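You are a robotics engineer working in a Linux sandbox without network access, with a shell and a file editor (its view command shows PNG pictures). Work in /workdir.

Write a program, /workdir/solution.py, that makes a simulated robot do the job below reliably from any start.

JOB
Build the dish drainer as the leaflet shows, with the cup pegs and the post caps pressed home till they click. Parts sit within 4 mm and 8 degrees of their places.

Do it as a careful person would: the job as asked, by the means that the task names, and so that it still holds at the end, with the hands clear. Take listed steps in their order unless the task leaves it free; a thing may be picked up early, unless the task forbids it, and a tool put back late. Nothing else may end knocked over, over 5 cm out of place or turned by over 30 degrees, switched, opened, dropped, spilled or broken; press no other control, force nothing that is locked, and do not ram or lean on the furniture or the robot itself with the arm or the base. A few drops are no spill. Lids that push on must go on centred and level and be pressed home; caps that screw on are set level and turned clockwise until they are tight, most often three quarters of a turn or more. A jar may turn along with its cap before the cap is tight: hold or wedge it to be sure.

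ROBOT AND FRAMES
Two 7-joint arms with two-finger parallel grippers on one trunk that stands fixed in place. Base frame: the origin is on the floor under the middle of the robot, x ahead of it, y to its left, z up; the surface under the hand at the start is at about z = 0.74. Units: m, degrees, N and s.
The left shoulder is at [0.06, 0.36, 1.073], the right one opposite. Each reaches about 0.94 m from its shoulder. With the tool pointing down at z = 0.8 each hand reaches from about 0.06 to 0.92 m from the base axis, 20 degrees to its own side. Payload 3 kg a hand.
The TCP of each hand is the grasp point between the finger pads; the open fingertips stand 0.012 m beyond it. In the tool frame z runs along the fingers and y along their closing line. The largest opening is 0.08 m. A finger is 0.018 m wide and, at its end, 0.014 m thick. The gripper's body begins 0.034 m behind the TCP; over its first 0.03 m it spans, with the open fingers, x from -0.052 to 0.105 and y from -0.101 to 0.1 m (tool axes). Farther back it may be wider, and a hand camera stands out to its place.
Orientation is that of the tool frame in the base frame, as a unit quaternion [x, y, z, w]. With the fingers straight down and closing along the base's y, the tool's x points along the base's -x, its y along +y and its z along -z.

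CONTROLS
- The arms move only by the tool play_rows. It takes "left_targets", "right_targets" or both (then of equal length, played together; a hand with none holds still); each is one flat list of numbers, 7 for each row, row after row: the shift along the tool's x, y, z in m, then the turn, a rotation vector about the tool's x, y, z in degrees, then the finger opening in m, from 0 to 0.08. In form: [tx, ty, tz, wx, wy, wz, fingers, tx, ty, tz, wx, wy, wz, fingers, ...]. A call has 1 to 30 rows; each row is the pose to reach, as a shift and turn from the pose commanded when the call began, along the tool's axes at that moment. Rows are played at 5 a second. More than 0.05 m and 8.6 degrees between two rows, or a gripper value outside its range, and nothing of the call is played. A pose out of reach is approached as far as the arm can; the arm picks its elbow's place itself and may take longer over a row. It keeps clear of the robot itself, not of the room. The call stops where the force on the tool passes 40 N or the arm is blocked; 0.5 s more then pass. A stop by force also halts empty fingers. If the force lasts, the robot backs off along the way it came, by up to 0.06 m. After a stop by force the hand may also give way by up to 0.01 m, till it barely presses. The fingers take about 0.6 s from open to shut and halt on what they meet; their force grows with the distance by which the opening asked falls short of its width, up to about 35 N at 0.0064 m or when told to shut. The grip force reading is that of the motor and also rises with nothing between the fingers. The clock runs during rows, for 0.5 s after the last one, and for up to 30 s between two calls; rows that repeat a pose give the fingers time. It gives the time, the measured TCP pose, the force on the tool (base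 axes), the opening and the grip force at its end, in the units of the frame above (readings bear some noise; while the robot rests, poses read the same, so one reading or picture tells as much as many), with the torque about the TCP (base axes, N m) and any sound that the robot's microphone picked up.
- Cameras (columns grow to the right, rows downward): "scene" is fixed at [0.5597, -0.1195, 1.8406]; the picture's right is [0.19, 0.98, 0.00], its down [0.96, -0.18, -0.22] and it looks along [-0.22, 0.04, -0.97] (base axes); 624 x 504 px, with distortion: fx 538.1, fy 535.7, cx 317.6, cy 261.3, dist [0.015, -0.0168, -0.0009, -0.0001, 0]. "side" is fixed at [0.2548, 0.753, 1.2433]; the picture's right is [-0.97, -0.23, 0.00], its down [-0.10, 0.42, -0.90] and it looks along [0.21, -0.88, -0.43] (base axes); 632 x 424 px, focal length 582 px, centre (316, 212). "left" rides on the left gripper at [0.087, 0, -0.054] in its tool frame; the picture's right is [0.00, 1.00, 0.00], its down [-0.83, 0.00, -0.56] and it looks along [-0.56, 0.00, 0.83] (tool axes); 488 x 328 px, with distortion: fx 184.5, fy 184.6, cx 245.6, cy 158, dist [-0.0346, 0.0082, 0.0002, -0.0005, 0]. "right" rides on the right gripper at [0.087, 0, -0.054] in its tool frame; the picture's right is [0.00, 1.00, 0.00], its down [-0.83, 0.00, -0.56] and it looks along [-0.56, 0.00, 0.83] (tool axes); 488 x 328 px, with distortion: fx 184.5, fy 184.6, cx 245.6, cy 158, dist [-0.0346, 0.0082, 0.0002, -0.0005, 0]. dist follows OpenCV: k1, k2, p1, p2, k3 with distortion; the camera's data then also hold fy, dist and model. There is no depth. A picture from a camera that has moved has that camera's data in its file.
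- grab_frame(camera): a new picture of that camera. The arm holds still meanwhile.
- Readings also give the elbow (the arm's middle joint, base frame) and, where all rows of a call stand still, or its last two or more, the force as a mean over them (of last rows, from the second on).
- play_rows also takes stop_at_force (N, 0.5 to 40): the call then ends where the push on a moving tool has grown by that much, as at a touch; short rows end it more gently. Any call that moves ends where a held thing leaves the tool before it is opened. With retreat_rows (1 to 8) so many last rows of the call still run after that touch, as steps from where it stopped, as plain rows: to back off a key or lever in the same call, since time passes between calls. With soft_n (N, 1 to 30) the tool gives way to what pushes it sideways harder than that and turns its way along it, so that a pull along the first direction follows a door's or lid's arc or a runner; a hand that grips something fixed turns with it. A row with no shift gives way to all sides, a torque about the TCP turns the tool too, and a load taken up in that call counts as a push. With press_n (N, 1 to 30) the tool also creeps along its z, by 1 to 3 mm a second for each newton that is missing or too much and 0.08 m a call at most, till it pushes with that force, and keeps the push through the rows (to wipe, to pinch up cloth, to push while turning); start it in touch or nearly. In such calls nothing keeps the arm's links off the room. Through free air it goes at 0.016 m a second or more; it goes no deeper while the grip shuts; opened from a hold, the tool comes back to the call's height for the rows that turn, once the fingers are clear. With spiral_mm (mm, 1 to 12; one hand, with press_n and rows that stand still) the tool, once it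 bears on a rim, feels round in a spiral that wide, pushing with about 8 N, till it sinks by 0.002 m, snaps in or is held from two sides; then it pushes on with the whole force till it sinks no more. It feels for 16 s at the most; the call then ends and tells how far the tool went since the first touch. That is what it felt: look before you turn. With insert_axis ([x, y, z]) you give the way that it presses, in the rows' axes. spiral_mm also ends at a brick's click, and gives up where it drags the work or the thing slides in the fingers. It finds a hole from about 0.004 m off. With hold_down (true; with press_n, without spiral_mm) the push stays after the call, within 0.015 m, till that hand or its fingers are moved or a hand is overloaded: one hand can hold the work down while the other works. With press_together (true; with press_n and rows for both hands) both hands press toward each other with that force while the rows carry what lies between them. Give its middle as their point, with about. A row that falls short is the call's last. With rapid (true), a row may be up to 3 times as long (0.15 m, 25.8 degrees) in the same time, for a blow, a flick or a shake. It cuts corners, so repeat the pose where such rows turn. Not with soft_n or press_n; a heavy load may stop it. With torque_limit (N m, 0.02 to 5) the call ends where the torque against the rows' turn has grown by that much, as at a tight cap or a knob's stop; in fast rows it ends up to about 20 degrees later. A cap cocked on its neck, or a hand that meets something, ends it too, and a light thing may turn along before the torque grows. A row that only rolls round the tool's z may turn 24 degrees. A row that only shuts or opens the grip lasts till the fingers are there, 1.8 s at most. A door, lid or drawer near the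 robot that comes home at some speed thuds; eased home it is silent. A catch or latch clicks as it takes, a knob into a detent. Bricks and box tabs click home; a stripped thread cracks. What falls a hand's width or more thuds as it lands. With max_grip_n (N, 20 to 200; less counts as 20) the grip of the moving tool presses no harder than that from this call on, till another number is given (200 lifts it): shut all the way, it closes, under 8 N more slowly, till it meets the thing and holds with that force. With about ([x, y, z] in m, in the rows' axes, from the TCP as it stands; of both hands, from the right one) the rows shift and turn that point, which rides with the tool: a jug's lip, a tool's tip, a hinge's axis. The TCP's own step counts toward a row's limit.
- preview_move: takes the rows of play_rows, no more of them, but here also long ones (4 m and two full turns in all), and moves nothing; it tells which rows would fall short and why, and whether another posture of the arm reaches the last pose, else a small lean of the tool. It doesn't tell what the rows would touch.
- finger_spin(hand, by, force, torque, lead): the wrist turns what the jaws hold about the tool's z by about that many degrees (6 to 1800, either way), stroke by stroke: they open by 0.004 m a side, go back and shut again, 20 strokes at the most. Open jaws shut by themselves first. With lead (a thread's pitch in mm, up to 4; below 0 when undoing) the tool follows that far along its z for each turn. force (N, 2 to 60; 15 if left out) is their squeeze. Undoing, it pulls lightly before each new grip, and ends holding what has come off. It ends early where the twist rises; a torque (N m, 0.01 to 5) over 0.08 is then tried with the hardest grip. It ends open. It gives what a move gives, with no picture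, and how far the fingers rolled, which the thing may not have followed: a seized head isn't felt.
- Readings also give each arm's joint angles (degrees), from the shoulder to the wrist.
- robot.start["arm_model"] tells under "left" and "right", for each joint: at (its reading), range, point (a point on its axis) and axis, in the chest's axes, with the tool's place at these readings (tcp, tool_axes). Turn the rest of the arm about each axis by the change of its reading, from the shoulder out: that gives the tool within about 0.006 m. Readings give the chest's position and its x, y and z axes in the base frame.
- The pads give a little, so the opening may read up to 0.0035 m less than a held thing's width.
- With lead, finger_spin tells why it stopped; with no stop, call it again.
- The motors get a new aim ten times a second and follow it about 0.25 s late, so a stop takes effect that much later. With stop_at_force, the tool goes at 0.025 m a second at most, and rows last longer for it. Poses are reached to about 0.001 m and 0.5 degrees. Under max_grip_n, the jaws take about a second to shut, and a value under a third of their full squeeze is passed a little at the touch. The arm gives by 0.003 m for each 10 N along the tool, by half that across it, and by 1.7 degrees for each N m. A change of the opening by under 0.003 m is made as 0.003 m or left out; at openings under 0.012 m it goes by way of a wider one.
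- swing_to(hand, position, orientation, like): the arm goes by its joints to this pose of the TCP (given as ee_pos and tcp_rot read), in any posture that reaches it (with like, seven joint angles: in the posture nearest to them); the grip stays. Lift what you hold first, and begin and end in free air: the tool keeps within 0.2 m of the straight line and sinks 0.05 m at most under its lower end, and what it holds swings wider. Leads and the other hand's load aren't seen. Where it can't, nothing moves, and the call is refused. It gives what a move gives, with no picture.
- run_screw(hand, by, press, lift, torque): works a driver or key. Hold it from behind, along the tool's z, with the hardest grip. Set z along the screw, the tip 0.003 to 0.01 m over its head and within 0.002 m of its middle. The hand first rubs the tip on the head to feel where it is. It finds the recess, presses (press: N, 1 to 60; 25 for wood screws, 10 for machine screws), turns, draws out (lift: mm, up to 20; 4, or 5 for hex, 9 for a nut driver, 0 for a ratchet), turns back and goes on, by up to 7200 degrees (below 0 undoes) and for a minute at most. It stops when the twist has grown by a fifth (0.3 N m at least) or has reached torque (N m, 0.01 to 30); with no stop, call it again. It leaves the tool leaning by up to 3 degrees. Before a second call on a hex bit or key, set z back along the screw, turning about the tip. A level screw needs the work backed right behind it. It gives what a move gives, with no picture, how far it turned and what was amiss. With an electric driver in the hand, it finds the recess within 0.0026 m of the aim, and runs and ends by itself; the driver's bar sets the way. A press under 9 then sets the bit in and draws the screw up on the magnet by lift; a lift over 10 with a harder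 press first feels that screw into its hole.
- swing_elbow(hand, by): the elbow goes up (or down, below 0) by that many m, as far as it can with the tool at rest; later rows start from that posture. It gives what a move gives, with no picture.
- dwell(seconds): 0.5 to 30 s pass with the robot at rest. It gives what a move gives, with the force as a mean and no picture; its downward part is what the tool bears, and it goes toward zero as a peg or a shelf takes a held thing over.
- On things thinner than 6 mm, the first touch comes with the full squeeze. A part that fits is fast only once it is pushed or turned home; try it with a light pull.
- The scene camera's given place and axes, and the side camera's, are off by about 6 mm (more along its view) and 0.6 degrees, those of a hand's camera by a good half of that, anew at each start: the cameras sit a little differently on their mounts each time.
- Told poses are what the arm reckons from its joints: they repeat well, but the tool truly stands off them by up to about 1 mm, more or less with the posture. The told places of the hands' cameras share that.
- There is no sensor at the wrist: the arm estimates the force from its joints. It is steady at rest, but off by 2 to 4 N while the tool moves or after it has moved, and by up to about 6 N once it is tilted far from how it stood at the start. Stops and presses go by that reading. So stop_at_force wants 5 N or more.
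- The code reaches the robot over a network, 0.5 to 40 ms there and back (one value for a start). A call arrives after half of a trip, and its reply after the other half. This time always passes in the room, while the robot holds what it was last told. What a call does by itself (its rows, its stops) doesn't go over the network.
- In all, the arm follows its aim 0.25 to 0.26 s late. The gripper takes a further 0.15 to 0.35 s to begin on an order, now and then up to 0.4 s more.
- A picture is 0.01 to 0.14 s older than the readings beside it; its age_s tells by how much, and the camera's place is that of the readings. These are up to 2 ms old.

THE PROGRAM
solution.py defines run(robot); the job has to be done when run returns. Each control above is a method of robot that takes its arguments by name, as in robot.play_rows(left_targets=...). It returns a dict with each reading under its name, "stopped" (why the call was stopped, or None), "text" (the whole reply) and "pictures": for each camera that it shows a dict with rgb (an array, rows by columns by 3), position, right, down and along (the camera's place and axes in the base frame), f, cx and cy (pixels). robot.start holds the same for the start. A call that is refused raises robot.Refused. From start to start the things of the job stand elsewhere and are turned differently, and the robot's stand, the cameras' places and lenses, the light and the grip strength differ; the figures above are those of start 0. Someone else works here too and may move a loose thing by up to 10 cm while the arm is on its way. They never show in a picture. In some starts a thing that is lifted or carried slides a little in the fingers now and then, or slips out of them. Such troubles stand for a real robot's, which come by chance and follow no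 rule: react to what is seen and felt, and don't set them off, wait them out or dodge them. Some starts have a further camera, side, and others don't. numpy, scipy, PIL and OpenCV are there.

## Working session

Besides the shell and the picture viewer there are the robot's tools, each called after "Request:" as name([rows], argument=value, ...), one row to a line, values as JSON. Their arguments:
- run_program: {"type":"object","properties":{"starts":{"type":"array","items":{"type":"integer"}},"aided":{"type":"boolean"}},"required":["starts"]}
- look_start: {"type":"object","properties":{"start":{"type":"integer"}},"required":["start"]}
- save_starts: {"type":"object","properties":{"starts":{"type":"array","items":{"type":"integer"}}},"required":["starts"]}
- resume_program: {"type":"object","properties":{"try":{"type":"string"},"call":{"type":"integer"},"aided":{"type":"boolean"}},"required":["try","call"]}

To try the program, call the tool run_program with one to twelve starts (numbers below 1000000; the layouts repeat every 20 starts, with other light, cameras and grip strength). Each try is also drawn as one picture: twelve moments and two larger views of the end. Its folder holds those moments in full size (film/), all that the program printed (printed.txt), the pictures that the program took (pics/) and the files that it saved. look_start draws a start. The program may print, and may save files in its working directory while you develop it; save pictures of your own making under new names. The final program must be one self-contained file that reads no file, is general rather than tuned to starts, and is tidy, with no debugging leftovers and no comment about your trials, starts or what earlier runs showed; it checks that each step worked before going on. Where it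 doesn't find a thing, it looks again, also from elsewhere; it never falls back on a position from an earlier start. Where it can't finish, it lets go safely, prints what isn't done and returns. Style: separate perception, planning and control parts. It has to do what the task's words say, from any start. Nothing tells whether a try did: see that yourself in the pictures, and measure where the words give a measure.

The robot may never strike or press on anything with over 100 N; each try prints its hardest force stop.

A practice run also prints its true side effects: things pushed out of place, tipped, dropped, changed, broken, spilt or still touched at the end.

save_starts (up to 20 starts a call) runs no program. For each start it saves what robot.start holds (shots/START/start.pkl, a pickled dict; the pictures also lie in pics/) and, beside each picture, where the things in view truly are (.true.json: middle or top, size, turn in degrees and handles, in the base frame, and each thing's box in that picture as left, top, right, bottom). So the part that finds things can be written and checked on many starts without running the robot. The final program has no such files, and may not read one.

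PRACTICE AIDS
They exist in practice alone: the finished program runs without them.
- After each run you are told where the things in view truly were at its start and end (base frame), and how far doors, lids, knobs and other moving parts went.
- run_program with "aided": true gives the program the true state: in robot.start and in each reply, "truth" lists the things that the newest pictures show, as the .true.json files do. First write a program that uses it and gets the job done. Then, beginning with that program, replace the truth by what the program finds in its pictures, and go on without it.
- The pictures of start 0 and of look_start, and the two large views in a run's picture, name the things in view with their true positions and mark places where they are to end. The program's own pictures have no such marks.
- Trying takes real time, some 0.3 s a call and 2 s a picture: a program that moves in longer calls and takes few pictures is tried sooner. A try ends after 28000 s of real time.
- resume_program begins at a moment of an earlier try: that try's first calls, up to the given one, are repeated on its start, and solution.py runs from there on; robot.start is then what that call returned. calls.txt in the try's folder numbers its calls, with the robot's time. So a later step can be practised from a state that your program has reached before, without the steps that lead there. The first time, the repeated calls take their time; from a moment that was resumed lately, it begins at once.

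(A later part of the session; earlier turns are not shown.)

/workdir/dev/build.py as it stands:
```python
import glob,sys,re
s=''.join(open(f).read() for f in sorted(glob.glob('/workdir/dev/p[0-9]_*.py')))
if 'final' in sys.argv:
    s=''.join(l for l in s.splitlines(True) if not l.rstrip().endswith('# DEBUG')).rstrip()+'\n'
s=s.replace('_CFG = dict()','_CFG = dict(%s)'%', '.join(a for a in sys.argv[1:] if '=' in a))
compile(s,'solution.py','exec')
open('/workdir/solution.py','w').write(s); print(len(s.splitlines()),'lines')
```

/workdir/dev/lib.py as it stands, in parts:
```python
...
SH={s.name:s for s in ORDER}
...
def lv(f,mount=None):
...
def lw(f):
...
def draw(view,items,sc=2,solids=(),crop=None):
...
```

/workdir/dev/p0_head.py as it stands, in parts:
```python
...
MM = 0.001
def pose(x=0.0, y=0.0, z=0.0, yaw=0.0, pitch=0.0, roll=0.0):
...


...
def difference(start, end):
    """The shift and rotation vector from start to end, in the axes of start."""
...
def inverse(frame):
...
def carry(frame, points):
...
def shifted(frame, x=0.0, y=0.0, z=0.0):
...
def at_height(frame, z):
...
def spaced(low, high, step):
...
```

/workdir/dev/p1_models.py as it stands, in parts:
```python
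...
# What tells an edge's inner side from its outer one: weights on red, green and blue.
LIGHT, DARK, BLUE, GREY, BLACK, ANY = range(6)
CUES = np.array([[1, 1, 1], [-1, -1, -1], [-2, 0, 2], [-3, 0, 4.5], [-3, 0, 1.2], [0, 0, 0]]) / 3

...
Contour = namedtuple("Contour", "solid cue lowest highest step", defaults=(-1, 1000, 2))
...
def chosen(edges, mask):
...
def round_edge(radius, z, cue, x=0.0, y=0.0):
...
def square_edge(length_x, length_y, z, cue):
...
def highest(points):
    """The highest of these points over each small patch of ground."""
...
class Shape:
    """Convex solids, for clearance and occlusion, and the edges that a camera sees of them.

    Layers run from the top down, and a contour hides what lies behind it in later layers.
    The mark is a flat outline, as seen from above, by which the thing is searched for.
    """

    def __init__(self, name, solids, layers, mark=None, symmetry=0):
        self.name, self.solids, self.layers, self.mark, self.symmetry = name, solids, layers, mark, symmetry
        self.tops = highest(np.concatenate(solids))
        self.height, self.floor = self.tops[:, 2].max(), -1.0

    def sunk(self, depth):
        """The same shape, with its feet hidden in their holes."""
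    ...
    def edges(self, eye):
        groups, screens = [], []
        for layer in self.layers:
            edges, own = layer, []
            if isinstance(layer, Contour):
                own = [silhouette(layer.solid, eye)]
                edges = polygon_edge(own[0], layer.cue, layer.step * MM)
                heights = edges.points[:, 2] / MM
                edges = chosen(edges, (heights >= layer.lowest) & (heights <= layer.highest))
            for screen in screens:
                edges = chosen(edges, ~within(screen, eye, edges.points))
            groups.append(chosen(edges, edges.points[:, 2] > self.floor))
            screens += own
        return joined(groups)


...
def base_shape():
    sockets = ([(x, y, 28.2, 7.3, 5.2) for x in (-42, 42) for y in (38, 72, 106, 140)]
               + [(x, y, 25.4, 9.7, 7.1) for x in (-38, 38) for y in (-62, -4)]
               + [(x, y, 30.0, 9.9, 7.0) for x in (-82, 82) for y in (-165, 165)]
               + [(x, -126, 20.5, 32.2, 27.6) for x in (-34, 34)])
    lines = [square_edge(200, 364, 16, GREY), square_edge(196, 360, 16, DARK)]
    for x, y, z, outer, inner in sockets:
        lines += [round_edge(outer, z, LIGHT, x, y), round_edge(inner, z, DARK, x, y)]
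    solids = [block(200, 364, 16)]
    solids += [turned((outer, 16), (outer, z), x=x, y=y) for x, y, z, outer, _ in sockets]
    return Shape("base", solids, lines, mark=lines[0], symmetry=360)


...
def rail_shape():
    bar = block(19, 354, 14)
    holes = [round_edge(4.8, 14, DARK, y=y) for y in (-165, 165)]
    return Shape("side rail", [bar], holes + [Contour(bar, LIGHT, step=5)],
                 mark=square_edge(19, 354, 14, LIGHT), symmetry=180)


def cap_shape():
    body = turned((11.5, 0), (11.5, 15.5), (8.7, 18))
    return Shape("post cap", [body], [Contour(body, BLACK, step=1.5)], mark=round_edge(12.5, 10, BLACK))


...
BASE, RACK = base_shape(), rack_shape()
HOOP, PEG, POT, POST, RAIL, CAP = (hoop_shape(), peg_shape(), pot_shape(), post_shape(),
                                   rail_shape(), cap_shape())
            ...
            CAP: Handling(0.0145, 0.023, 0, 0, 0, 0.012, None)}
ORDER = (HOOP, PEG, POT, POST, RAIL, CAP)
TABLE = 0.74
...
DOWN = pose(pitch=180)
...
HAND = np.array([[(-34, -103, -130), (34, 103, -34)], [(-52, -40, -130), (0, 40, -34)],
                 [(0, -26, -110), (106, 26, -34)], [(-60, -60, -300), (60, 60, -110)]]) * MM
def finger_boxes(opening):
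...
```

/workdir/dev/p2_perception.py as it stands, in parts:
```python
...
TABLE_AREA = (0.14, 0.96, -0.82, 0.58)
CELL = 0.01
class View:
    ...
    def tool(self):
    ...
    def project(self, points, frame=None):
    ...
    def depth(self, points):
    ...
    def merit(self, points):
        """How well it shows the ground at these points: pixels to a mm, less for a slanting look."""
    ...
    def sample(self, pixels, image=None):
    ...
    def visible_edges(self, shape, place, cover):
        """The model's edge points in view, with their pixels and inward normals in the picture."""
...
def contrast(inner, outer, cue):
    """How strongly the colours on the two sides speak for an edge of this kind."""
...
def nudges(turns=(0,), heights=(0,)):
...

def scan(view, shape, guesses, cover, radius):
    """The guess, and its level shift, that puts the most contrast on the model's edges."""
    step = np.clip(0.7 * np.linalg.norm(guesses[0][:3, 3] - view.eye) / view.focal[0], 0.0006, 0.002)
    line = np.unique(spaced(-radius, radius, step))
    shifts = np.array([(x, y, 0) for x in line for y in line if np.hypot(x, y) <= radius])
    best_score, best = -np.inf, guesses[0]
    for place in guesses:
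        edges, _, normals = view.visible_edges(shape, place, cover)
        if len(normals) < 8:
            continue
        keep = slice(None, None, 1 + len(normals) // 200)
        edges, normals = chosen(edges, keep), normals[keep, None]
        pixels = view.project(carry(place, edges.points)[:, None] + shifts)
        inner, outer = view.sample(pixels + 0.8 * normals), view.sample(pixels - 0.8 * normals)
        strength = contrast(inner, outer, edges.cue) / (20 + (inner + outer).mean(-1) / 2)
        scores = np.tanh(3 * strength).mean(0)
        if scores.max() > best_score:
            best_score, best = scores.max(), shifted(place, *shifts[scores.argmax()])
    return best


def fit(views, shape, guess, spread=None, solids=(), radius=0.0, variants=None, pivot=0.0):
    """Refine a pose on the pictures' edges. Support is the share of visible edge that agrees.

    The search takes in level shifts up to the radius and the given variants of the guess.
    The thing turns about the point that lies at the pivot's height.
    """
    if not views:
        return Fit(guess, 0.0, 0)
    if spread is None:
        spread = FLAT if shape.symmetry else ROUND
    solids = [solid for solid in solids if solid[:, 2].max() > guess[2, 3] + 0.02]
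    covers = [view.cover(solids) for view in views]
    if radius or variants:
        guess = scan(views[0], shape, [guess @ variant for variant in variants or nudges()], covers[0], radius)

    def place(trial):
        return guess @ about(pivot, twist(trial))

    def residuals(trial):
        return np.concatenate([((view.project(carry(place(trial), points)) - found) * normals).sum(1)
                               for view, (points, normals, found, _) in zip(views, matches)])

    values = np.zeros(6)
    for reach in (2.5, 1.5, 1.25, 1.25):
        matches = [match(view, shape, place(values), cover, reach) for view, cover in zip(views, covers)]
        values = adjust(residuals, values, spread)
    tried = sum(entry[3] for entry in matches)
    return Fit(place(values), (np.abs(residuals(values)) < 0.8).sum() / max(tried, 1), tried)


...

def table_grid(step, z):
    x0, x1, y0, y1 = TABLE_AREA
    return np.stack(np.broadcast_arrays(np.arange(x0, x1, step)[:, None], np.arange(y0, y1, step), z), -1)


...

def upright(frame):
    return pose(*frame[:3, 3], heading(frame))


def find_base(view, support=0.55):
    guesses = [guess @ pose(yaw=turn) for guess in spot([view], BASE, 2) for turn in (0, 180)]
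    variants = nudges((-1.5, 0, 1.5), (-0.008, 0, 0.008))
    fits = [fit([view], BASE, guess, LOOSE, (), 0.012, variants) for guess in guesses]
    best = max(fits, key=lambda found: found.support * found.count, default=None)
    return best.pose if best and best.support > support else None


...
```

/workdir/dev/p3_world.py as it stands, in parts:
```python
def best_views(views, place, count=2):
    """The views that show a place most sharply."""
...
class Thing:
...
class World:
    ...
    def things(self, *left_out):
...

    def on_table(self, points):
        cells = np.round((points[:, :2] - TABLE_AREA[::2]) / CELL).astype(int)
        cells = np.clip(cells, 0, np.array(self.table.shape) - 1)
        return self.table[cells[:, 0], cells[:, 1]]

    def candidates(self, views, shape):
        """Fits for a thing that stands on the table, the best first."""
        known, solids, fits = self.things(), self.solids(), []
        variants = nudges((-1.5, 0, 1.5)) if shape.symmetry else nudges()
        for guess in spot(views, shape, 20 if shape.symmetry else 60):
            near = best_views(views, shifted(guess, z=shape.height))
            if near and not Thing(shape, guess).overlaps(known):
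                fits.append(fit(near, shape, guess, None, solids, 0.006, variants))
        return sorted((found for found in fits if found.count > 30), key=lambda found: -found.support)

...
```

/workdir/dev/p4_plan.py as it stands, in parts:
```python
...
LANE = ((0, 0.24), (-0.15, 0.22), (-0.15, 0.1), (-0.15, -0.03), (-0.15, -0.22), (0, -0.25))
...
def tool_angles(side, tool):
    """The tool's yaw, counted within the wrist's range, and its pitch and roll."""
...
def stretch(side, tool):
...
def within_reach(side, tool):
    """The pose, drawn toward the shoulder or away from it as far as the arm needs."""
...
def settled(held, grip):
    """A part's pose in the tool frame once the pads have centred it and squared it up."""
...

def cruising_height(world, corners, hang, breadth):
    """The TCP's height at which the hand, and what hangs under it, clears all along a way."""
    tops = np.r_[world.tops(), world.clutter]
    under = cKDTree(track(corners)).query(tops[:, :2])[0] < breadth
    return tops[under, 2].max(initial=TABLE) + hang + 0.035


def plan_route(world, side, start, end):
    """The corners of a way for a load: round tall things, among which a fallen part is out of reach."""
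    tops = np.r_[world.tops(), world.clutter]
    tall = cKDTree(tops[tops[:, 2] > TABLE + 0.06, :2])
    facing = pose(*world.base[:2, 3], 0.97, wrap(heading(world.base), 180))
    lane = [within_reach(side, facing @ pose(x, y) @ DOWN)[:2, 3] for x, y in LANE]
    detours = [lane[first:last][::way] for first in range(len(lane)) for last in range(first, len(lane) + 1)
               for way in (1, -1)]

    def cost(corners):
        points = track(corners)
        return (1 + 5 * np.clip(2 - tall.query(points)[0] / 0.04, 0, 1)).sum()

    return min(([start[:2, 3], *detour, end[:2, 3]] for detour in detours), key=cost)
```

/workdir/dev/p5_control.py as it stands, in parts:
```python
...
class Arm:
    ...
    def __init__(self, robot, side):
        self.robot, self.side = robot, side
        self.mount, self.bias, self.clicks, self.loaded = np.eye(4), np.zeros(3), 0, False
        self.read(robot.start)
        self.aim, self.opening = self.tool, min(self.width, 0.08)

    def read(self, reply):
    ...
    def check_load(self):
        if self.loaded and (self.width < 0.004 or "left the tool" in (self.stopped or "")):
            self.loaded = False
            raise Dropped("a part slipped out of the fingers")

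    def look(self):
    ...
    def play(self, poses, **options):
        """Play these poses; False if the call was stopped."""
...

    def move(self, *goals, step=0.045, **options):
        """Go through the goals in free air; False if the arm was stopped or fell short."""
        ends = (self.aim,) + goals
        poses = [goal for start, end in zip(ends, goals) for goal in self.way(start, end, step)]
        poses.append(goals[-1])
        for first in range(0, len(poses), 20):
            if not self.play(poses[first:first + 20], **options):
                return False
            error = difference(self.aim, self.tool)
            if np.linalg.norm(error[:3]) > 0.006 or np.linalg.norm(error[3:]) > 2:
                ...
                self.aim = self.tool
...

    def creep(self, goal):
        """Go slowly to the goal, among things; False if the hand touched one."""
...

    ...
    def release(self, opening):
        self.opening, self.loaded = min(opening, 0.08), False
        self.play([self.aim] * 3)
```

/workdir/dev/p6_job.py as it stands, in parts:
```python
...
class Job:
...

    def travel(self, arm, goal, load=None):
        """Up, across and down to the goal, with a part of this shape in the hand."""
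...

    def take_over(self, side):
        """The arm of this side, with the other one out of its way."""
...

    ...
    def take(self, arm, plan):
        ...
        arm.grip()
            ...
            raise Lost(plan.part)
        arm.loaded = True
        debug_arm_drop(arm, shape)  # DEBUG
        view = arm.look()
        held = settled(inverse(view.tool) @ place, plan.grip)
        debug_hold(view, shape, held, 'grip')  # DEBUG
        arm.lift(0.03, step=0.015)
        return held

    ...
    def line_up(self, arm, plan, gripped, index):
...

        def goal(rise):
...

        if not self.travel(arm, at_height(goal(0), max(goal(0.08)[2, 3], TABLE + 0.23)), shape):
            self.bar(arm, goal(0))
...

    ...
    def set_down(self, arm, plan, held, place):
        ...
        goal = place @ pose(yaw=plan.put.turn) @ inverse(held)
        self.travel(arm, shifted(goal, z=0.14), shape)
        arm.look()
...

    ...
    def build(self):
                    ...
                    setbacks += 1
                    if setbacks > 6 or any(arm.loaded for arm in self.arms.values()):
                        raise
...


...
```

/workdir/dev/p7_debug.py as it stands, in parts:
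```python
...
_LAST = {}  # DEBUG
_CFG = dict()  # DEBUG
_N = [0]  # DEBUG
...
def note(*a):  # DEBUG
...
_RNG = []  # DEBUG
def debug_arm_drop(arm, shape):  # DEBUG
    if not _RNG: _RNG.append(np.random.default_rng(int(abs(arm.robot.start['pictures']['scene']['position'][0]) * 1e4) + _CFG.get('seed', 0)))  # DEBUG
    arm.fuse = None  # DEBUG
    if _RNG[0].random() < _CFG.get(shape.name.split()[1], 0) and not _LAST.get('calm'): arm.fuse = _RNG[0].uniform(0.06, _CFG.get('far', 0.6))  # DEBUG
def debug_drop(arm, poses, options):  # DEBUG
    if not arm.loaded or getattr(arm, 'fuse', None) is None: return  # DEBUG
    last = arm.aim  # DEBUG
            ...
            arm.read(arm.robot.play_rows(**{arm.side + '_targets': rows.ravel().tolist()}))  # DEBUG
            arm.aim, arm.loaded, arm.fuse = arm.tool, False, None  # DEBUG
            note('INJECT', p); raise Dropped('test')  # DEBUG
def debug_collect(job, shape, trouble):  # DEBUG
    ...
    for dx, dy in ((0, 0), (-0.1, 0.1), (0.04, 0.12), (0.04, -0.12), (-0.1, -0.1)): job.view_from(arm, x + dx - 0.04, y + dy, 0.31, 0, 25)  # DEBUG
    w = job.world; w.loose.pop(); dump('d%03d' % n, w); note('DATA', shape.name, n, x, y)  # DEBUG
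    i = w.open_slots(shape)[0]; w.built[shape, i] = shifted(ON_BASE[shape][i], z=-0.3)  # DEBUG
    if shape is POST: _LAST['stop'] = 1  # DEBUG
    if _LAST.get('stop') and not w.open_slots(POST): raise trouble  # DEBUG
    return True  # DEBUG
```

```bash
cd /workdir; python3 - <<'E'
p='dev/p4_plan.py'; s=open(p).read()
a=s.index('def cruising_height'); b=s.index('def plan_route')
s=s[:a]+'''def cruising_height(world, tools, load):
    """The TCP's height at which the hand, and the load's points on it, clear all under these poses."""
    tops = np.r_[world.tops(), world.clutter]
    ground = np.full(world.table.shape, TABLE, np.float32)
    np.maximum.at(ground, world.cells(tops), tops[:, 2])
    ground = cv2.dilate(ground, np.ones((5, 5)))
    carried = np.r_[HAND_POINTS, load]
    points = np.concatenate([carry(at_height(tool, 0), carried) for tool in tools])
    return (ground[world.cells(points)] - points[:, 2]).max() + 0.03


'''+s[b:]
s=s.replace('''    lane = [within_reach(side, facing @ pose(x, y) @ DOWN)[:2, 3] for x, y in LANE]
''','''    lane = [facing @ pose(x, y) @ DOWN for x, y in LANE]
    lane = [tool[:2, 3] for tool in lane if 0.22 < stretch(side, tool) < 0.66]
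''').replace("*world.base[:2, 3], 0.97,","*world.base[:2, 3], 1.0,")
open(p,'w').write(s)
p='dev/p3_world.py'; s=open(p).read()
a=s.index('    def on_table'); b=s.index('    def candidates')
s=s[:a]+'''    def cells(self, points):
        cells = np.round((points[:, :2] - TABLE_AREA[::2]) / CELL).astype(int)
        return tuple(np.clip(cells, 0, np.array(self.table.shape) - 1).T)

    def on_table(self, points):
        return self.table[self.cells(points)]

'''+s[b:]
open(p,'w').write(s)
p='dev/p1_models.py'; s=open(p).read()
s+='''

def box_points(boxes, step):
    """Points that fill these boxes."""
    return np.array([point for box in boxes for point in itertools.product(*(spaced(*ends, step) for ends in box.T))])


HAND_POINTS = box_points(np.r_[HAND, finger_boxes(0.04)], 0.025)
'''
open(p,'w').write(s)
p='dev/p6_job.py'; s=open(p).read()
a=s.index('    def travel('); b=s.index('    def take_over')
s=s[:a]+'''    def travel(self, arm, goal):
        """Up, across and down to the goal; a load is carried round the tall things."""
        corners, mapped = [arm.aim[:2, 3], goal[:2, 3]], self.world and self.world.table is not None
        if arm.load and arm.load.shape not in (HOOP, RAIL):
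            corners = plan_route(self.world, arm.side, arm.aim, goal)
        angles = np.linspace(tool_angles(arm.side, arm.aim), tool_angles(arm.side, goal), len(corners))
        height = max(arm.aim[2, 3], goal[2, 3])
        way = [pose(*corner, height, *angle) @ DOWN for corner, angle in zip(corners, angles)]
        if mapped:
            load = arm.load.tops if arm.load else np.zeros((0, 3))
            height = max(height, cruising_height(self.world, arm.path(*way), load))
        if arm.load: note('  route', np.array(corners).ravel(), round(height, 3))  # DEBUG
        way = [at_height(tool, height) for tool in way]
        return arm.move(*way, goal) or (not arm.stopped and arm.move(way[-1], goal))

'''+s[b:]
s=s.replace("TABLE + 0.23)), shape):","TABLE + 0.23))):").replace("self.travel(arm, shifted(goal, z=0.14), shape)","self.travel(arm, shifted(goal, z=0.14))")
s=s.replace('''        arm.loaded = True
        debug_arm_drop(arm, shape)  # DEBUG
        view = arm.look()
        held = settled(inverse(view.tool) @ place, plan.grip)
''','''        view = arm.look()
        held = settled(inverse(view.tool) @ place, plan.grip)
        arm.load = Thing(shape, held)
        debug_arm_drop(arm, plan.part)  # DEBUG
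''').replace("any(arm.loaded for","any(arm.load for")
open(p,'w').write(s)
p='dev/p5_control.py'; s=open(p).read()
s=s.replace("self.loaded = np.eye(4), np.zeros(3), 0, False","self.load = np.eye(4), np.zeros(3), 0, None").replace("if self.loaded and","if self.load and").replace("self.loaded = False","self.load = None").replace("self.opening, self.loaded = min(opening, 0.08), False","self.opening, self.load = min(opening, 0.08), None")
a=s.index('    def move('); b=s.index('    def creep')
s=s[:a]+'''    def path(self, *corners, step=0.045):
        return [tool for start, end in zip(corners, corners[1:]) for tool in self.way(start, end, step)]

    def move(self, *goals, step=0.045, **options):
        """Go through the goals in free air; False if the arm was stopped or fell short."""
        poses = self.path(self.aim, *goals, step=step) + [goals[-1]]
        for first in range(0, len(poses), 30):
            if not self.play(poses[first:first + 30], **options):
                return False
            error = difference(self.aim, self.tool)
            if np.linalg.norm(error[:3]) > 0.006 or np.linalg.norm(error[3:]) > 2:
                note('   short', self.side, self.aim, error * [1e3, 1e3, 1e3, 1, 1, 1])  # DEBUG
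                self.aim = self.tool
                return False
        return True

'''+s[b:]
open(p,'w').write(s)
p='dev/p7_debug.py'; s=open(p).read()
s=s.replace("def debug_arm_drop(arm, shape):  # DEBUG\n","def debug_arm_drop(arm, part):  # DEBUG\n    shape = part.shape; _LAST['part'] = part  # DEBUG\n").replace("not arm.loaded or","not arm.load or").replace("arm.aim, arm.loaded, arm.fuse = arm.tool, False, None","arm.aim, arm.load, arm.fuse = arm.tool, None, None")
s=s.replace("w = job.world; w.loose.pop();","w = job.world; w.loose.remove(_LAST['part']); shape = _LAST['part'].shape;")
s=s.replace("if _RNG[0].random() < _CFG.get(shape.name.split()[1], 0) and not _LAST.get('calm')","if _RNG[0].random() < _CFG.get(shape.name.split()[1], 0) and not _LAST.get('calm') and _N[0] > 25")
s=s.replace("    if shape is POST: _LAST['stop'] = 1  # DEBUG\n","    if shape is POST and _CFG.get('post'): _LAST['stop'] = 1  # DEBUG\n")
open(p,'w').write(s)
E
python3 dev/build.py collect=1 rail=.6 cap=1
```

```text
1604 lines
```

Request:
run_program(starts=[15,16,17], aided=true)

```text
start 15: the program ran to its end; ended at 842 s after 493 calls; force stops 0; side effects: none; picture: runs/015_start15/film.png
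truly, at the start (base frame, m): drainer base middle [0.506, -0.19, 0.755], turned -93.0 degrees; plate hoop middle [0.516, -0.451, 0.791], turned -90.0 degrees; corner post middle [0.536, 0.169, 0.809], turned -90.0 degrees; plate hoop middle [0.516, -0.497, 0.791], turned -90.0 degrees; corner post middle [0.536, 0.123, 0.809], turned -90.0 degrees; plate hoop middle [0.516, -0.543, 0.791], turned -90.0 degrees; corner post middle [0.536, 0.077, 0.809], turned -90.0 degrees; plate hoop middle [0.516, -0.589, 0.791], turned -90.0 degrees; corner post middle [0.536, 0.031, 0.809], turned -90.0 degrees; cutlery pot middle [0.385, -0.446, 0.79], turned -57.0 degrees; side rail middle [0.287, -0.223, 0.747], turned -85.0 degrees; cutlery pot middle [0.386, -0.542, 0.79], turned 146.0 degrees; side rail middle [0.348, -0.21, 0.747], turned -87.0 degrees; cup peg middle [0.466, 0.169, 0.792], turned -90.0 degrees; post cap middle [0.315, 0.1, 0.749], turned 25.0 degrees; cup peg middle [0.466, 0.123, 0.792], turned -90.0 degrees
truly, at the end (base frame, m): drainer base middle [0.506, -0.19, 0.755], turned -93.0 degrees; plate hoop middle [0.514, -0.052, 0.797], turned 87.0 degrees; corner post middle [0.415, -0.35, 0.816], turned 177.0 degrees; plate hoop middle [0.512, -0.084, 0.797], turned -93.0 degrees; corner post middle [0.597, -0.03, 0.816], turned -138.0 degrees; plate hoop middle [0.433, -0.42, 0.758], turned 99.0 degrees; corner post middle [0.434, -0.02, 0.816], turned -94.0 degrees; plate hoop middle [0.508, -0.152, 0.797], turned -93.0 degrees; corner post middle [0.579, -0.359, 0.816], turned -154.0 degrees; cutlery pot middle [0.533, -0.318, 0.8], turned -45.0 degrees; side rail middle [0.273, -0.226, 0.749], turned -86.0 degrees; cutlery pot middle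 [0.376, -0.568, 0.767], turned -155.0 degrees; side rail middle [0.363, -0.209, 0.749], turned -87.0 degrees; cup peg middle [0.545, -0.196, 0.799], turned -108.0 degrees; post cap middle [0.359, 0.042, 0.749], turned -71.0 degrees; cup peg middle [0.469, -0.192, 0.799], turned -94.0 degrees

start 16: the program ran to its end; ended at 814 s after 473 calls; force stops 0; side effects: none; picture: runs/015_start16/film.png
truly, at the start (base frame, m): drainer base middle [0.509, -0.175, 0.755], turned -91.0 degrees; plate hoop middle [0.516, -0.401, 0.791], turned -90.0 degrees; corner post middle [0.536, 0.219, 0.809], turned -90.0 degrees; plate hoop middle [0.516, -0.447, 0.791], turned -90.0 degrees; corner post middle [0.536, 0.173, 0.809], turned -90.0 degrees; plate hoop middle [0.516, -0.493, 0.791], turned -90.0 degrees; corner post middle [0.536, 0.127, 0.809], turned -90.0 degrees; plate hoop middle [0.516, -0.539, 0.791], turned -90.0 degrees; corner post middle [0.536, 0.081, 0.809], turned -90.0 degrees; cutlery pot middle [0.339, -0.421, 0.79], turned -54.0 degrees; side rail middle [0.296, -0.178, 0.747], turned -91.0 degrees; cutlery pot middle [0.35, -0.576, 0.79], turned -21.0 degrees; side rail middle [0.357, -0.155, 0.747], turned -87.0 degrees; cup peg middle [0.466, 0.219, 0.792], turned -90.0 degrees; post cap middle [0.344, 0.157, 0.749], turned 43.0 degrees; cup peg middle [0.466, 0.173, 0.792], turned -90.0 degrees
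truly, at the end (base frame, m): drainer base middle [0.509, -0.175, 0.755], turned -91.0 degrees; plate hoop middle [0.51, -0.035, 0.797], turned -91.0 degrees; corner post middle [0.429, -0.009, 0.816], turned -105.0 degrees; plate hoop middle [0.51, -0.067, 0.797], turned -91.0 degrees; corner post middle [0.593, -0.011, 0.816], turned -136.0 degrees; plate hoop middle [0.51, -0.1, 0.797], turned -91.0 degrees; corner post middle [0.424, -0.338, 0.816], turned -151.0 degrees; plate hoop middle [0.509, -0.137, 0.797], turned -91.0 degrees; corner post middle [0.588, -0.341, 0.816], turned -150.0 degrees; cutlery pot middle [0.54, -0.302, 0.8], turned -24.0 degrees; side rail middle [0.59, -0.175, 0.862], turned -91.0 degrees; cutlery pot middle [0.473, -0.3, 0.8], turned 83.0 degrees; side rail middle [0.427, -0.173, 0.862], turned -91.0 degrees; cup peg middle [0.547, -0.18, 0.799], turned -107.0 degrees; post cap middle [0.344, 0.155, 0.749], turned 43.0 degrees; cup peg middle [0.471, -0.178, 0.799], turned -91.0 degrees

start 17: the program ran to its end; ended at 524 s after 282 calls; force stops 0; side effects: none; picture: runs/015_start17/film.png
truly, at the start (base frame, m): drainer base middle [0.509, -0.161, 0.755], turned -93.0 degrees; plate hoop middle [0.516, -0.401, 0.791], turned -90.0 degrees; corner post middle [0.536, 0.219, 0.809], turned -90.0 degrees; plate hoop middle [0.516, -0.447, 0.791], turned -90.0 degrees; corner post middle [0.536, 0.173, 0.809], turned -90.0 degrees; plate hoop middle [0.516, -0.493, 0.791], turned -90.0 degrees; corner post middle [0.536, 0.127, 0.809], turned -90.0 degrees; plate hoop middle [0.516, -0.539, 0.791], turned -90.0 degrees; corner post middle [0.536, 0.081, 0.809], turned -90.0 degrees; cutlery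 pot middle [0.297, -0.395, 0.79], turned 91.0 degrees; side rail middle [0.292, -0.126, 0.747], turned -87.0 degrees; cutlery pot middle [0.327, -0.497, 0.79], turned 52.0 degrees; side rail middle [0.359, -0.238, 0.747], turned 91.0 degrees; cup peg middle [0.466, 0.219, 0.792], turned -90.0 degrees; post cap middle [0.365, 0.136, 0.749], turned 32.0 degrees; cup peg middle [0.466, 0.173, 0.792], turned -90.0 degrees
truly, at the end (base frame, m): drainer base middle [0.509, -0.161, 0.755], turned -93.0 degrees; plate hoop middle [0.517, -0.021, 0.797], turned -94.0 degrees; corner post middle [0.536, 0.219, 0.809], turned -90.0 degrees; plate hoop middle [0.515, -0.055, 0.797], turned -93.0 degrees; corner post middle [0.536, 0.173, 0.809], turned -90.0 degrees; plate hoop middle [0.513, -0.089, 0.797], turned -93.0 degrees; corner post middle [0.536, 0.127, 0.809], turned -90.0 degrees; plate hoop middle [0.511, -0.123, 0.797], turned -93.0 degrees; corner post middle [0.536, 0.081, 0.809], turned -90.0 degrees; cutlery pot middle [0.297, -0.395, 0.79], turned 91.0 degrees; side rail middle [0.292, -0.126, 0.747], turned -87.0 degrees; cutlery pot middle [0.536, -0.288, 0.8], turned 78.0 degrees; side rail middle [0.355, -0.221, 0.747], turned 91.0 degrees; cup peg middle [0.547, -0.168, 0.799], turned -108.0 degrees; post cap middle [0.365, 0.136, 0.749], turned 32.0 degrees; cup peg middle [0.471, -0.163, 0.799], turned -94.0 degrees
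Not done: the hand did not get to its place
```

```bash
cd /workdir; tail -12 runs/015_start17/log.txt | cut -c1-220; grep -E "DATA|INJECT|left the" runs/015_start1[56]/log.txt | cut -c10-150; python3 dev/brief.py 015 | grep -v INJECT
```

```text
097 INSTALL cutlery pot 1 left 2.4 (0.2977 -0.3964 0.7400 0.0) lean -20 [0.1 t330 o68] [0.3 t15 o68]
097    short left (0.2977 -0.3964 0.9900 150.0) [-4.12 0.92 -9.53 5.76 4.2 18.2]
097    short left (0.2977 -0.3964 0.9900 150.0) [-3.72 0.55 -9.15 5.8 4.19 18.5]
097 TROUBLE Trouble the hand did not get to its place
098 INSTALL cutlery pot 1 left 2.6 (0.2977 -0.3964 0.7400 0.0) lean -20 [0.2 t315 o68] [0.3 t15 o68]
098    short left (0.2977 -0.3964 0.9900 135.0) [-3.54 0.85 -9.4 1.2 4.25 4.22]
098    short left (0.2977 -0.3964 0.9900 135.0) [-3.6 0.78 -9.37 1.2 4.25 4.22]
098 TROUBLE Trouble the hand did not get to its place
098 INSTALL cutlery pot 1 left 2.6 (0.2977 -0.3964 0.7400 0.0) lean -10 [1.4 t270 o68] [0.2 t330 o68]
099  high (0.2969 -0.3944 0.7391 -90.0)|0.93,163 [-0 -0]
099    short left (0.2969 -0.3944 0.8750 90.0) [-13.9 0.21 -68 0.07 -0.14 -0.09]
099 TROUBLE Trouble the hand did not get to its place
start15/log.txt:034    ! right [heard: thud] stopped in row 7 (right hand): the held thing left the tool (0.5150 -0.4106 0.9704 179.0) [-0.1 
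start15/log.txt:039 DATA plate hoop 34 0.515000986022933 -0.4106327938001376
start15/log.txt:086    ! right [heard: thud] stopped in row 6 (right hand): the held thing left the tool (0.3573 -0.4422 0.9698 163.9) [0.8 -
start15/log.txt:091 DATA cutlery pot 86 0.3573453139040991 -0.44224345797166303
start15/log.txt:129 INJECT (0.2863 -0.2223 1.0428 94.7)
start15/log.txt:134 DATA side rail 129 0.37341285621287307 -0.2151265660295591
start15/log.txt:140    ! left [] stopped in row 3 (left hand): the held thing left the tool (0.3487 -0.2098 0.8908 93.4) [-0.9 -1.8 0]
start15/log.txt:145 DATA side rail 140 0.3486989020226681 -0.2098368248162408
start15/log.txt:148 INJECT (0.3552 -0.0431 0.9700 -162.2)
start15/log.txt:153 DATA post cap 148 0.3505359769375377 -0.13236088096826581
start15/log.txt:156 INJECT (0.3498 -0.1731 0.9700 -167.9)
start15/log.txt:161 DATA post cap 156 0.36868740957038204 -0.24570297401965865
start15/log.txt:173 INJECT (0.5395 0.0228 0.9700 167.8)
start15/log.txt:178 DATA post cap 173 0.5959744638040614 -0.029513729982002596
start15/log.txt:182 INJECT (0.4334 -0.0201 0.9392 167.0)
start15/log.txt:187 DATA post cap 182 0.4342920767202691 -0.02059661212934513
start16/log.txt:141 INJECT (0.4251 -0.1738 0.9306 89.1)
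start16/log.txt:146 DATA side rail 141 0.4252069625139906 -0.17391523252953497
start16/log.txt:149 INJECT (0.3437 0.1584 1.0360 -159.9)
start16/log.txt:154 DATA post cap 149 0.34554246740053857 0.07385075117425129
start16/log.txt:157 INJECT (0.3597 -0.0326 0.9700 -168.9)
start16/log.txt:162 DATA post cap 157 0.3582355779317082 -0.11623225203383312
start16/log.txt:165 INJECT (0.3578 0.2725 0.9107 175.1)
start16/log.txt:170 DATA post cap 165 0.3581219959428579 0.2725854989883024
start16/log.txt:173 INJECT (0.3759 0.0576 0.8598 135.1)
start16/log.txt:178 DATA post cap 173 0.3760406343855415 0.05807417048694407
== 015_start15 
015 I hoop0 r c5.6 <019 w0.0123 -0.0 0.1 0.0 -3.7 0.0 0.0 |0.77> <020 w0.0119 -0.0 0.1 0.0 -3.7 0.0 0.0 |0.76> s0.3,0 <021 w0.0119 0.0 0.1 0.1 -4.0 -0.0 0.0 |0.81>
031 I hoop2 r c2.6 !034ight [heard: thud] stopped in row 7 (right hand): the held thing left the tool (0.5150 -0.4106 0.9704 179.0) [-0.1 0.1 0 034 TROUBLE Dropped a part slipped out of the fingers 039 DATA plate hoop 34 0.515000986022933 -0.4106327938001376
083 I pot1 r c0.3 !086ight [heard: thud] stopped in row 6 (right hand): the held thing left the tool (0.3573 -0.4422 0.9698 163.9) [0.8 -0.4 - 086 TROUBLE Dropped a part slipped out of the fingers 091 DATA cutlery pot 86 0.3573453139040991 -0.44224345797166303
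134 I rail1 l c3.1 !140eft [] stopped in row 3 (left hand): the held thing left the tool (0.3487 -0.2098 0.8908 93.4) [-0.9 -1.8 0] 140 TROUBLE Dropped a part slipped out of the fingers short short 145 DATA side rail 140 0.3486989020226681 -0.2098368248162408
161 I cap2 r c0.0 163:low0.00 163 TROUBLE Lost
== 015_start16 
031 I hoop2 r c2.6 s0.2,0 039:check0.87 [0.23, 2.18, -0.19, -3.19, 0.42, -0.19]
039 I hoop3 r c8.9 s0.3,0
083 I pot1 r c5.0 short <087 w0.0531 -0.0 0.1 -18.7 -0.0 0.0 -0.0 |0.35> <088 w0.0531 -0.0 0.2 -20.7 -0.0 0.0 -0.0 |0.35> s0.9,0 <089 w0.0531 0.0 0.1 -8.5 -0.0 -0.0 -0.0 |0.27>
091 I post0 r c1.8 093:low0.60 s1.1,0
099 I post1 r c1.8 101:low0.56 s0.4,0
107 I post2 r c1.8 109:low0.60 s0.7,0
== 015_start17 Not done: the hand did not get to its place
015 A rail l
020 A cap r
092 I pot1 l c2.2 short short 092 TROUBLE Trouble the hand did not get to its place
092 I pot1 l c2.2 short 093 TROUBLE Trouble the hand did not get to its place
094 I pot1 l c2.3 short short 094 TROUBLE Trouble the hand did not get to its place
095 I pot1 l c2.4 short 096 TROUBLE Trouble the hand did not get to its place
097 I pot1 l c2.4 short short 097 TROUBLE Trouble the hand did not get to its place
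098 I pot1 l c2.6 short short 098 TROUBLE Trouble the hand did not get to its place
098 I pot1 l c2.6 short 099 TROUBLE Trouble the hand did not get to its place
```

```bash
cd /workdir; python3 dev/sv.py cols=3 013_start1 99 101 132 013_start14 49 133 134 015_start15 149 179 183 015_start16 150 166 174
```

```text
(no output)
```

View /workdir/pics/a.png

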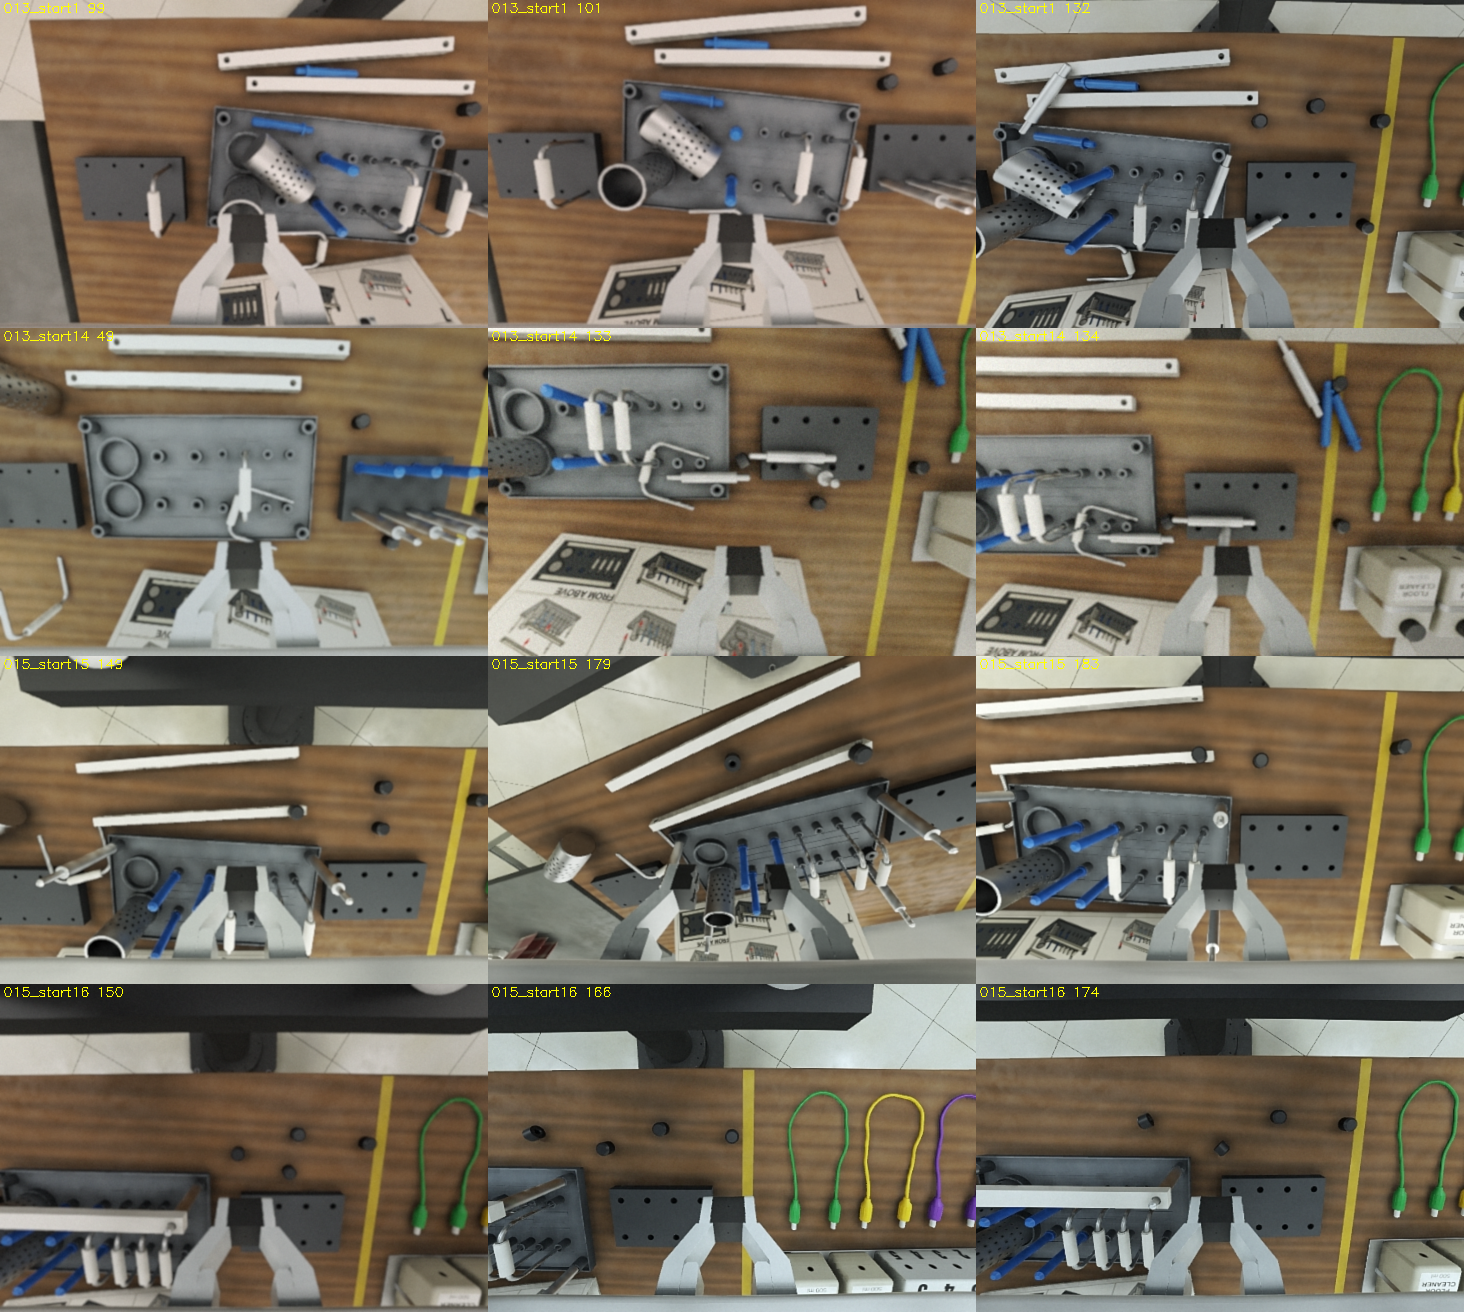

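```bash
cd /workdir; python3 - <<'E'
p='dev/p1_models.py'; s=open(p).read()
s=s.replace('''LIGHT, DARK, BLUE, GREY, BLACK, ANY = range(6)
CUES = np.array([[1, 1, 1], [-1, -1, -1], [-2, 0, 2], [-3, 0, 4.5], [-3, 0, 1.2], [0, 0, 0]]) / 3''',
'''LIGHT, DARK, BLUE, GREY, BLACK, WHITE, ANY = range(7)
CUES = np.array([[1, 1, 1], [-1, -1, -1], [-2, 0, 2], [-3, 0, 4.5], [-3, 0, 1.2], [0, 0, 3], [0, 0, 0]]) / 3''')
s=s.replace('''        self.tops = highest(np.concatenate(solids))
''','''        self.points = np.concatenate(solids)
        self.tops = highest(self.points)
''')
s=s.replace('''                edges = chosen(edges, (heights >= layer.lowest) & (heights <= layer.highest))
''','''                edges = chosen(edges, (heights >= layer.lowest) & (heights <= layer.highest))
            elif (eye[2] - layer.points[0, 2]) * (layer.points[0, 2] - MM) < 0:
                continue
''')
s=s.replace('''    Layers run from the top down, and a contour hides what lies behind it in later layers.
''','''    Layers run from the top down, and a contour hides what lies behind it in later layers.
    A flat layer shows from above, or from below if it lies on the underside.
''')
s=s.replace("for y in (-165, 165)]\n    return Shape(\"side rail\"","for y in (-165, 165) for z in (0, 14)]\n    return Shape(\"side rail\"").replace("round_edge(4.8, 14, DARK, y=y)","round_edge(4.8, z, DARK, y=y)")
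s=s.replace('''    return Shape("post cap", [body], [Contour(body, BLACK, step=1.5)], mark=round_edge(12.5, 10, BLACK))''',
'''    layers = [round_edge(4.5, 0, DARK), Contour(body, BLACK, step=1.5)]
    return Shape("post cap", [body], layers, mark=round_edge(12.5, 10, BLACK))''')
s=s.replace('''ORDER = (HOOP''','''
# How a fallen part is sought: by a level outline (the mark) of a stretch of its body (the core).
#   spine: that stretch's middle on the part, with x along it
#   turns, tilts, slide, spins: how the spine may differ from the mark that was found
Sign = namedtuple("Sign", "mark core spine turns tilts slide spins")
SLEEVE = Shape("sleeve", HOOP.solids[:1], HOOP.layers[:1])
EITHER_WAY, SLANTS = (-4, 0, 4, 176, 180, 184), spaced(-56, 56, 7)
SIGNS = {
    HOOP: [Sign(square_edge(48, 13, 0, WHITE), SLEEVE, pose(z=0.0875), (-5, 0, 5), SLANTS, 0.012, range(0, 360, 4))],
    PEG: [Sign(square_edge(70, 13, 0, BLUE), PEG, pose(z=0.056, pitch=-90), EITHER_WAY, SLANTS, 0.02, [0])],
    POST: [Sign(square_edge(84, 15, 0, WHITE), POST, pose(z=0.062, pitch=-90), EITHER_WAY, SLANTS, 0.03, [0])],
    POT: [Sign(square_edge(100, 50, 0, WHITE), POT, pose(z=0.05, pitch=-90), EITHER_WAY, SLANTS, 0.015, [0]),
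          Sign(round_edge(27, 0, WHITE), POT, pose(z=0.1), [0], [0], 0.002, [0]),
          Sign(round_edge(27, 0, WHITE), POT, pose(roll=180), [0], [0], 0.002, [0])],
    RAIL: [Sign(square_edge(354, 17, 0, WHITE), RAIL, pose(z=0.007, yaw=90), (-1.5, 0, 1.5), SLANTS / 3, 0.03,
                range(0, 180, 15))],
    CAP: [Sign(round_edge(12, 0, BLACK), CAP, pose(z=0.009, pitch=-90), range(0, 360, 24), spaced(-90, 90, 30),
               0.002, [0])]}
ORDER = (HOOP''')
open(p,'w').write(s)

p='dev/p2_perception.py'; s=open(p).read()
a=s.index('def scan('); b=s.index('def fit(')
s=s[:a]+'''def lattice(*lines):
    return np.array(list(itertools.product(*lines)))


def scan(views, covers, shape, guesses, shifts=np.zeros((1, 3))):
    """The guess, and its shift along its own axes, that puts the most contrast on the model's edges."""
    best_score, best = -np.inf, guesses[0]
    for place in guesses:
        total, count = np.zeros(len(shifts)), 10
        for view, cover in zip(views, covers):
            edges, _, normals = view.visible_edges(shape, place, cover)
            if len(normals):
                keep = slice(None, None, 1 + len(normals) * len(views) // 200)
                edges, normals = chosen(edges, keep), normals[keep, None]
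                pixels = view.project(carry(place, edges.points[:, None] + shifts))
                inner, outer = view.sample(pixels + 0.8 * normals), view.sample(pixels - 0.8 * normals)
                strength = contrast(inner, outer, edges.cue) / (20 + (inner + outer).mean(-1) / 2)
                total, count = total + np.tanh(3 * strength).sum(0), count + len(normals)
        if total.max() / count > best_score:
            best_score, best = total.max() / count, place @ pose(*shifts[total.argmax()])
    return best


'''+s[b:]
s=s.replace('''        guess = scan(views[0], shape, [guess @ variant for variant in variants or nudges()], covers[0], radius)
''','''        pixel = np.linalg.norm(guess[:3, 3] - views[0].eye) / views[0].focal[0]
        line = np.unique(spaced(-radius, radius, np.clip(0.7 * pixel, 0.0006, 0.002)))
        shifts = lattice(line, line, [0])
        shifts = shifts[np.linalg.norm(shifts, axis=1) <= radius]
        guess = scan(views[:1], covers, shape, [guess @ variant for variant in variants or nudges()], shifts)
''')
a=s.index('def table_grid('); b=s.index('def upright(')
s=s[:a]+'''def table_grid(step, z, area=TABLE_AREA):
    x0, x1, y0, y1 = area
    return np.stack(np.broadcast_arrays(np.arange(x0, x1, step)[:, None], np.arange(y0, y1, step), z), -1)


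def slope_map(views, masks, grid, cue):
    """Which way, and how clearly, the cue rises at the points of a level grid."""
    slopes, weights = 0, 1e-5
    for view, mask in zip(views, masks):
        pixels = view.project(grid)
        valid = cv2.erode(view.sample(pixels, mask), np.ones((3, 3))) * (view.depth(grid) > 0.02)
        weight = valid * view.merit(grid) ** 2
        colours = cv2.GaussianBlur(view.sample(pixels), (0, 0), 0.6)
        slope = np.stack(np.gradient(colours @ CUES[cue]))
        slopes = slopes + slope * weight / (np.linalg.norm(slope, axis=0) + 2 + 0.04 * colours.mean(-1))
        weights = weights + weight
    return (slopes / weights).astype(np.float32)


def spot(views, mark, heights, most, area=TABLE_AREA, solids=()):
    """Level poses at which a mark shows, the clearest first; what the solids hide is left out."""
    radii = np.linalg.norm(mark.points[:, :2], axis=1)
    step = 0.004 if radii.max() > 0.1 else 0.002
    half, signs = int(radii.max() / step) + 2, np.where(mark.cue == mark.cue[0], 1, -1)[:, None]
    kernels = {}
    for turn in np.arange(-90, 90, max(2, 0.15 / radii.max())) if np.ptp(radii) > 0.005 else [0]:
        cells = np.round(carry(pose(yaw=turn), mark.points)[:, :2] / step).astype(int) + half
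        kernels[turn] = np.zeros((2 * half + 1, 2 * half + 1, 2), np.float32)
        np.add.at(kernels[turn], tuple(cells.T), (carry(pose(yaw=turn), mark.inward) * signs)[:, :2] / len(cells))
    masks = [(view.cover(solids) == np.inf).astype(np.uint8) for view in views]
    ground = table_grid(step, TABLE, area)
    best, levels_and_turns = np.full(ground.shape[:2], -np.inf), np.zeros((*ground.shape[:2], 2))
    for height in heights:
        slopes = slope_map(views, masks, ground + (0, 0, height), mark.cue[0])
        for turn, kernel in kernels.items():
            score = sum(cv2.filter2D(slopes[k], -1, kernel[..., k], borderType=cv2.BORDER_CONSTANT) for k in (0, 1))
            levels_and_turns[score > best] = TABLE + height, turn
            np.maximum(best, score, out=best)
    rows, columns = np.nonzero((best > 0.15) & (best >= cv2.dilate(best, np.ones((9, 9)))))
    order = np.argsort(-best[rows, columns])[:most]
    if _LAST.get('v'): print(np.round(best[rows, columns][order], 2))  # DEBUG
    return [pose(*ground[i, j, :2], *levels_and_turns[i, j]) for i, j in zip(rows[order], columns[order])]


def spot_standing(views, shape, most):
    """Rough poses of a thing that stands on the table."""
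    return [at_height(place, TABLE) for place in spot(views, shape.mark, [shape.mark.points[0, 2]], most)]


def fit_fallen(views, shape, guess, solids):
    """Refine the pose of a part that may lie in any way."""
    spread = np.array([0.003, 0.003, 0.003, 4, 4, 4 if shape.symmetry else 1e-3])
    return fit(views, shape, guess, spread, solids, pivot=shape.height / 2)


def follow_sign(views, shape, sign, mark, solids):
    """Fit a fallen part, starting from the pose at which its mark showed."""
    covers, spine = [view.cover(solids) for view in views], mark
    fine = np.array([-2.5, 0, 2.5]) * np.ptp(sign.tilts) / 112
    for model, turns, tilts, spins, slide in ((sign.core, sign.turns, sign.tilts, [0], sign.slide),
                                              (sign.core, fine / 2, fine, [0], 0.003),
                                              (shape, [0], [0], sign.spins, 0.001)):
        guesses = [spine @ pose(0, 0, 0, *angles) @ inverse(sign.spine) for angles in lattice(turns, tilts, spins)]
        shifts = lattice(spaced(-slide, slide, 0.002), (-0.0012, 0, 0.0012), (-0.0025, 0, 0.0025))
        spine = scan(views, covers, model, guesses, shifts @ sign.spine[:3, :3].T) @ sign.spine
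    return fit_fallen(views, shape, spine @ inverse(sign.spine), solids)


'''+s[b:]
s=s.replace("spot([view], BASE, 2)","spot_standing([view], BASE, 2)")
open(p,'w').write(s)
p='dev/p3_world.py'; s=open(p).read()
s=s.replace("spot(views, shape, 20 if","spot_standing(views, shape, 20 if")
open(p,'w').write(s)
E
cat > dev/t16.py <<'E'
from lib import *
import re
_LAST['v']=0
HEIGHTS=np.r_[spaced(0.005,0.04,0.004),spaced(0.047,0.14,0.008)]
sets=[]
for d in ('013_start1','013_start14','015_start15','015_start16'):
    for l in open(f'/workdir/runs/{d}/log.txt'):
        t=l.split()
        if t[1]=='DATA': sets.append((d,SH[t[2]+' '+t[3]],int(t[4]),float(t[5]),float(t[6])))
ims=[]
for k,(d,sh,n,x,y) in enumerate(sets):
    if sys.argv[1:] and sh.name.split()[1] not in sys.argv[1:] and str(k) not in sys.argv[1:]: continue
    w=lw(f'/workdir/runs/{d}/d{n:03d}.pkl'); views=[lv(f'/workdir/runs/{d}/v{i:03d}.pkl') for i in range(n+1,n+6)]
    solids=[s for s in w.solids() if s[:,2].max()>TABLE+0.035]+[carry(p.pose,s) for p in w.loose for s in p.shape.solids if p.shape in (RAIL,CAP)]
    t0=time.time(); fits=[]
    for sign in SIGNS[sh]:
        marks=spot(views,sign.mark,HEIGHTS,6,(x-.25,x+.25,y-.28,y+.28),solids); t1=time.time()
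        for m in marks:
            near=best_views(views,m,4)
            if len(near)>1: fits.append(follow_sign(near,sh,sign,m,solids))
    print(k,d,n,sh.name,'t %.0f %.0f'%(t1-t0,time.time()-t0),' '.join('%.2f,%d'%(f.support,f.count) for f in fits))
    fits.sort(key=lambda f:-f.support)
    for f in fits[:2]:
        c=carry(f.pose,[0,0,sh.height/2]); print('     ',np.round(c,3),'tilt %.0f'%np.degrees(np.arccos(f.pose[2,2])),'%.2f'%f.support,end='')
        v=best_views(views,pose(*c),1)
        if not v: continue
        px=v[0].project(c[None])[0].astype(int); x0,y0=np.clip(px-60,0,(368,208))
        im=draw(v[0],[(sh,f.pose)],2,solids,(x0,x0+120,y0,y0+120)).copy(); cv2.putText(im,f'{k} {f.support:.2f}',(3,12),0,.45,(0,255,255),1); ims.append(im)
    print()
while len(ims)%6: ims.append(ims[0]*0)
cv2.imwrite('/workdir/pics/a.png',np.vstack([np.hstack(ims[i:i+6]) for i in range(0,len(ims),6)]))
E
cd dev; timeout 570 python3 t16.py hoop peg
```

```text
Traceback (most recent call last):
  File "/workdir/dev/t16.py", line 3, in <module>
    _LAST['v']=0
    ^^^^^
NameError: name '_LAST' is not defined. Did you mean: 'FLAT'?
```

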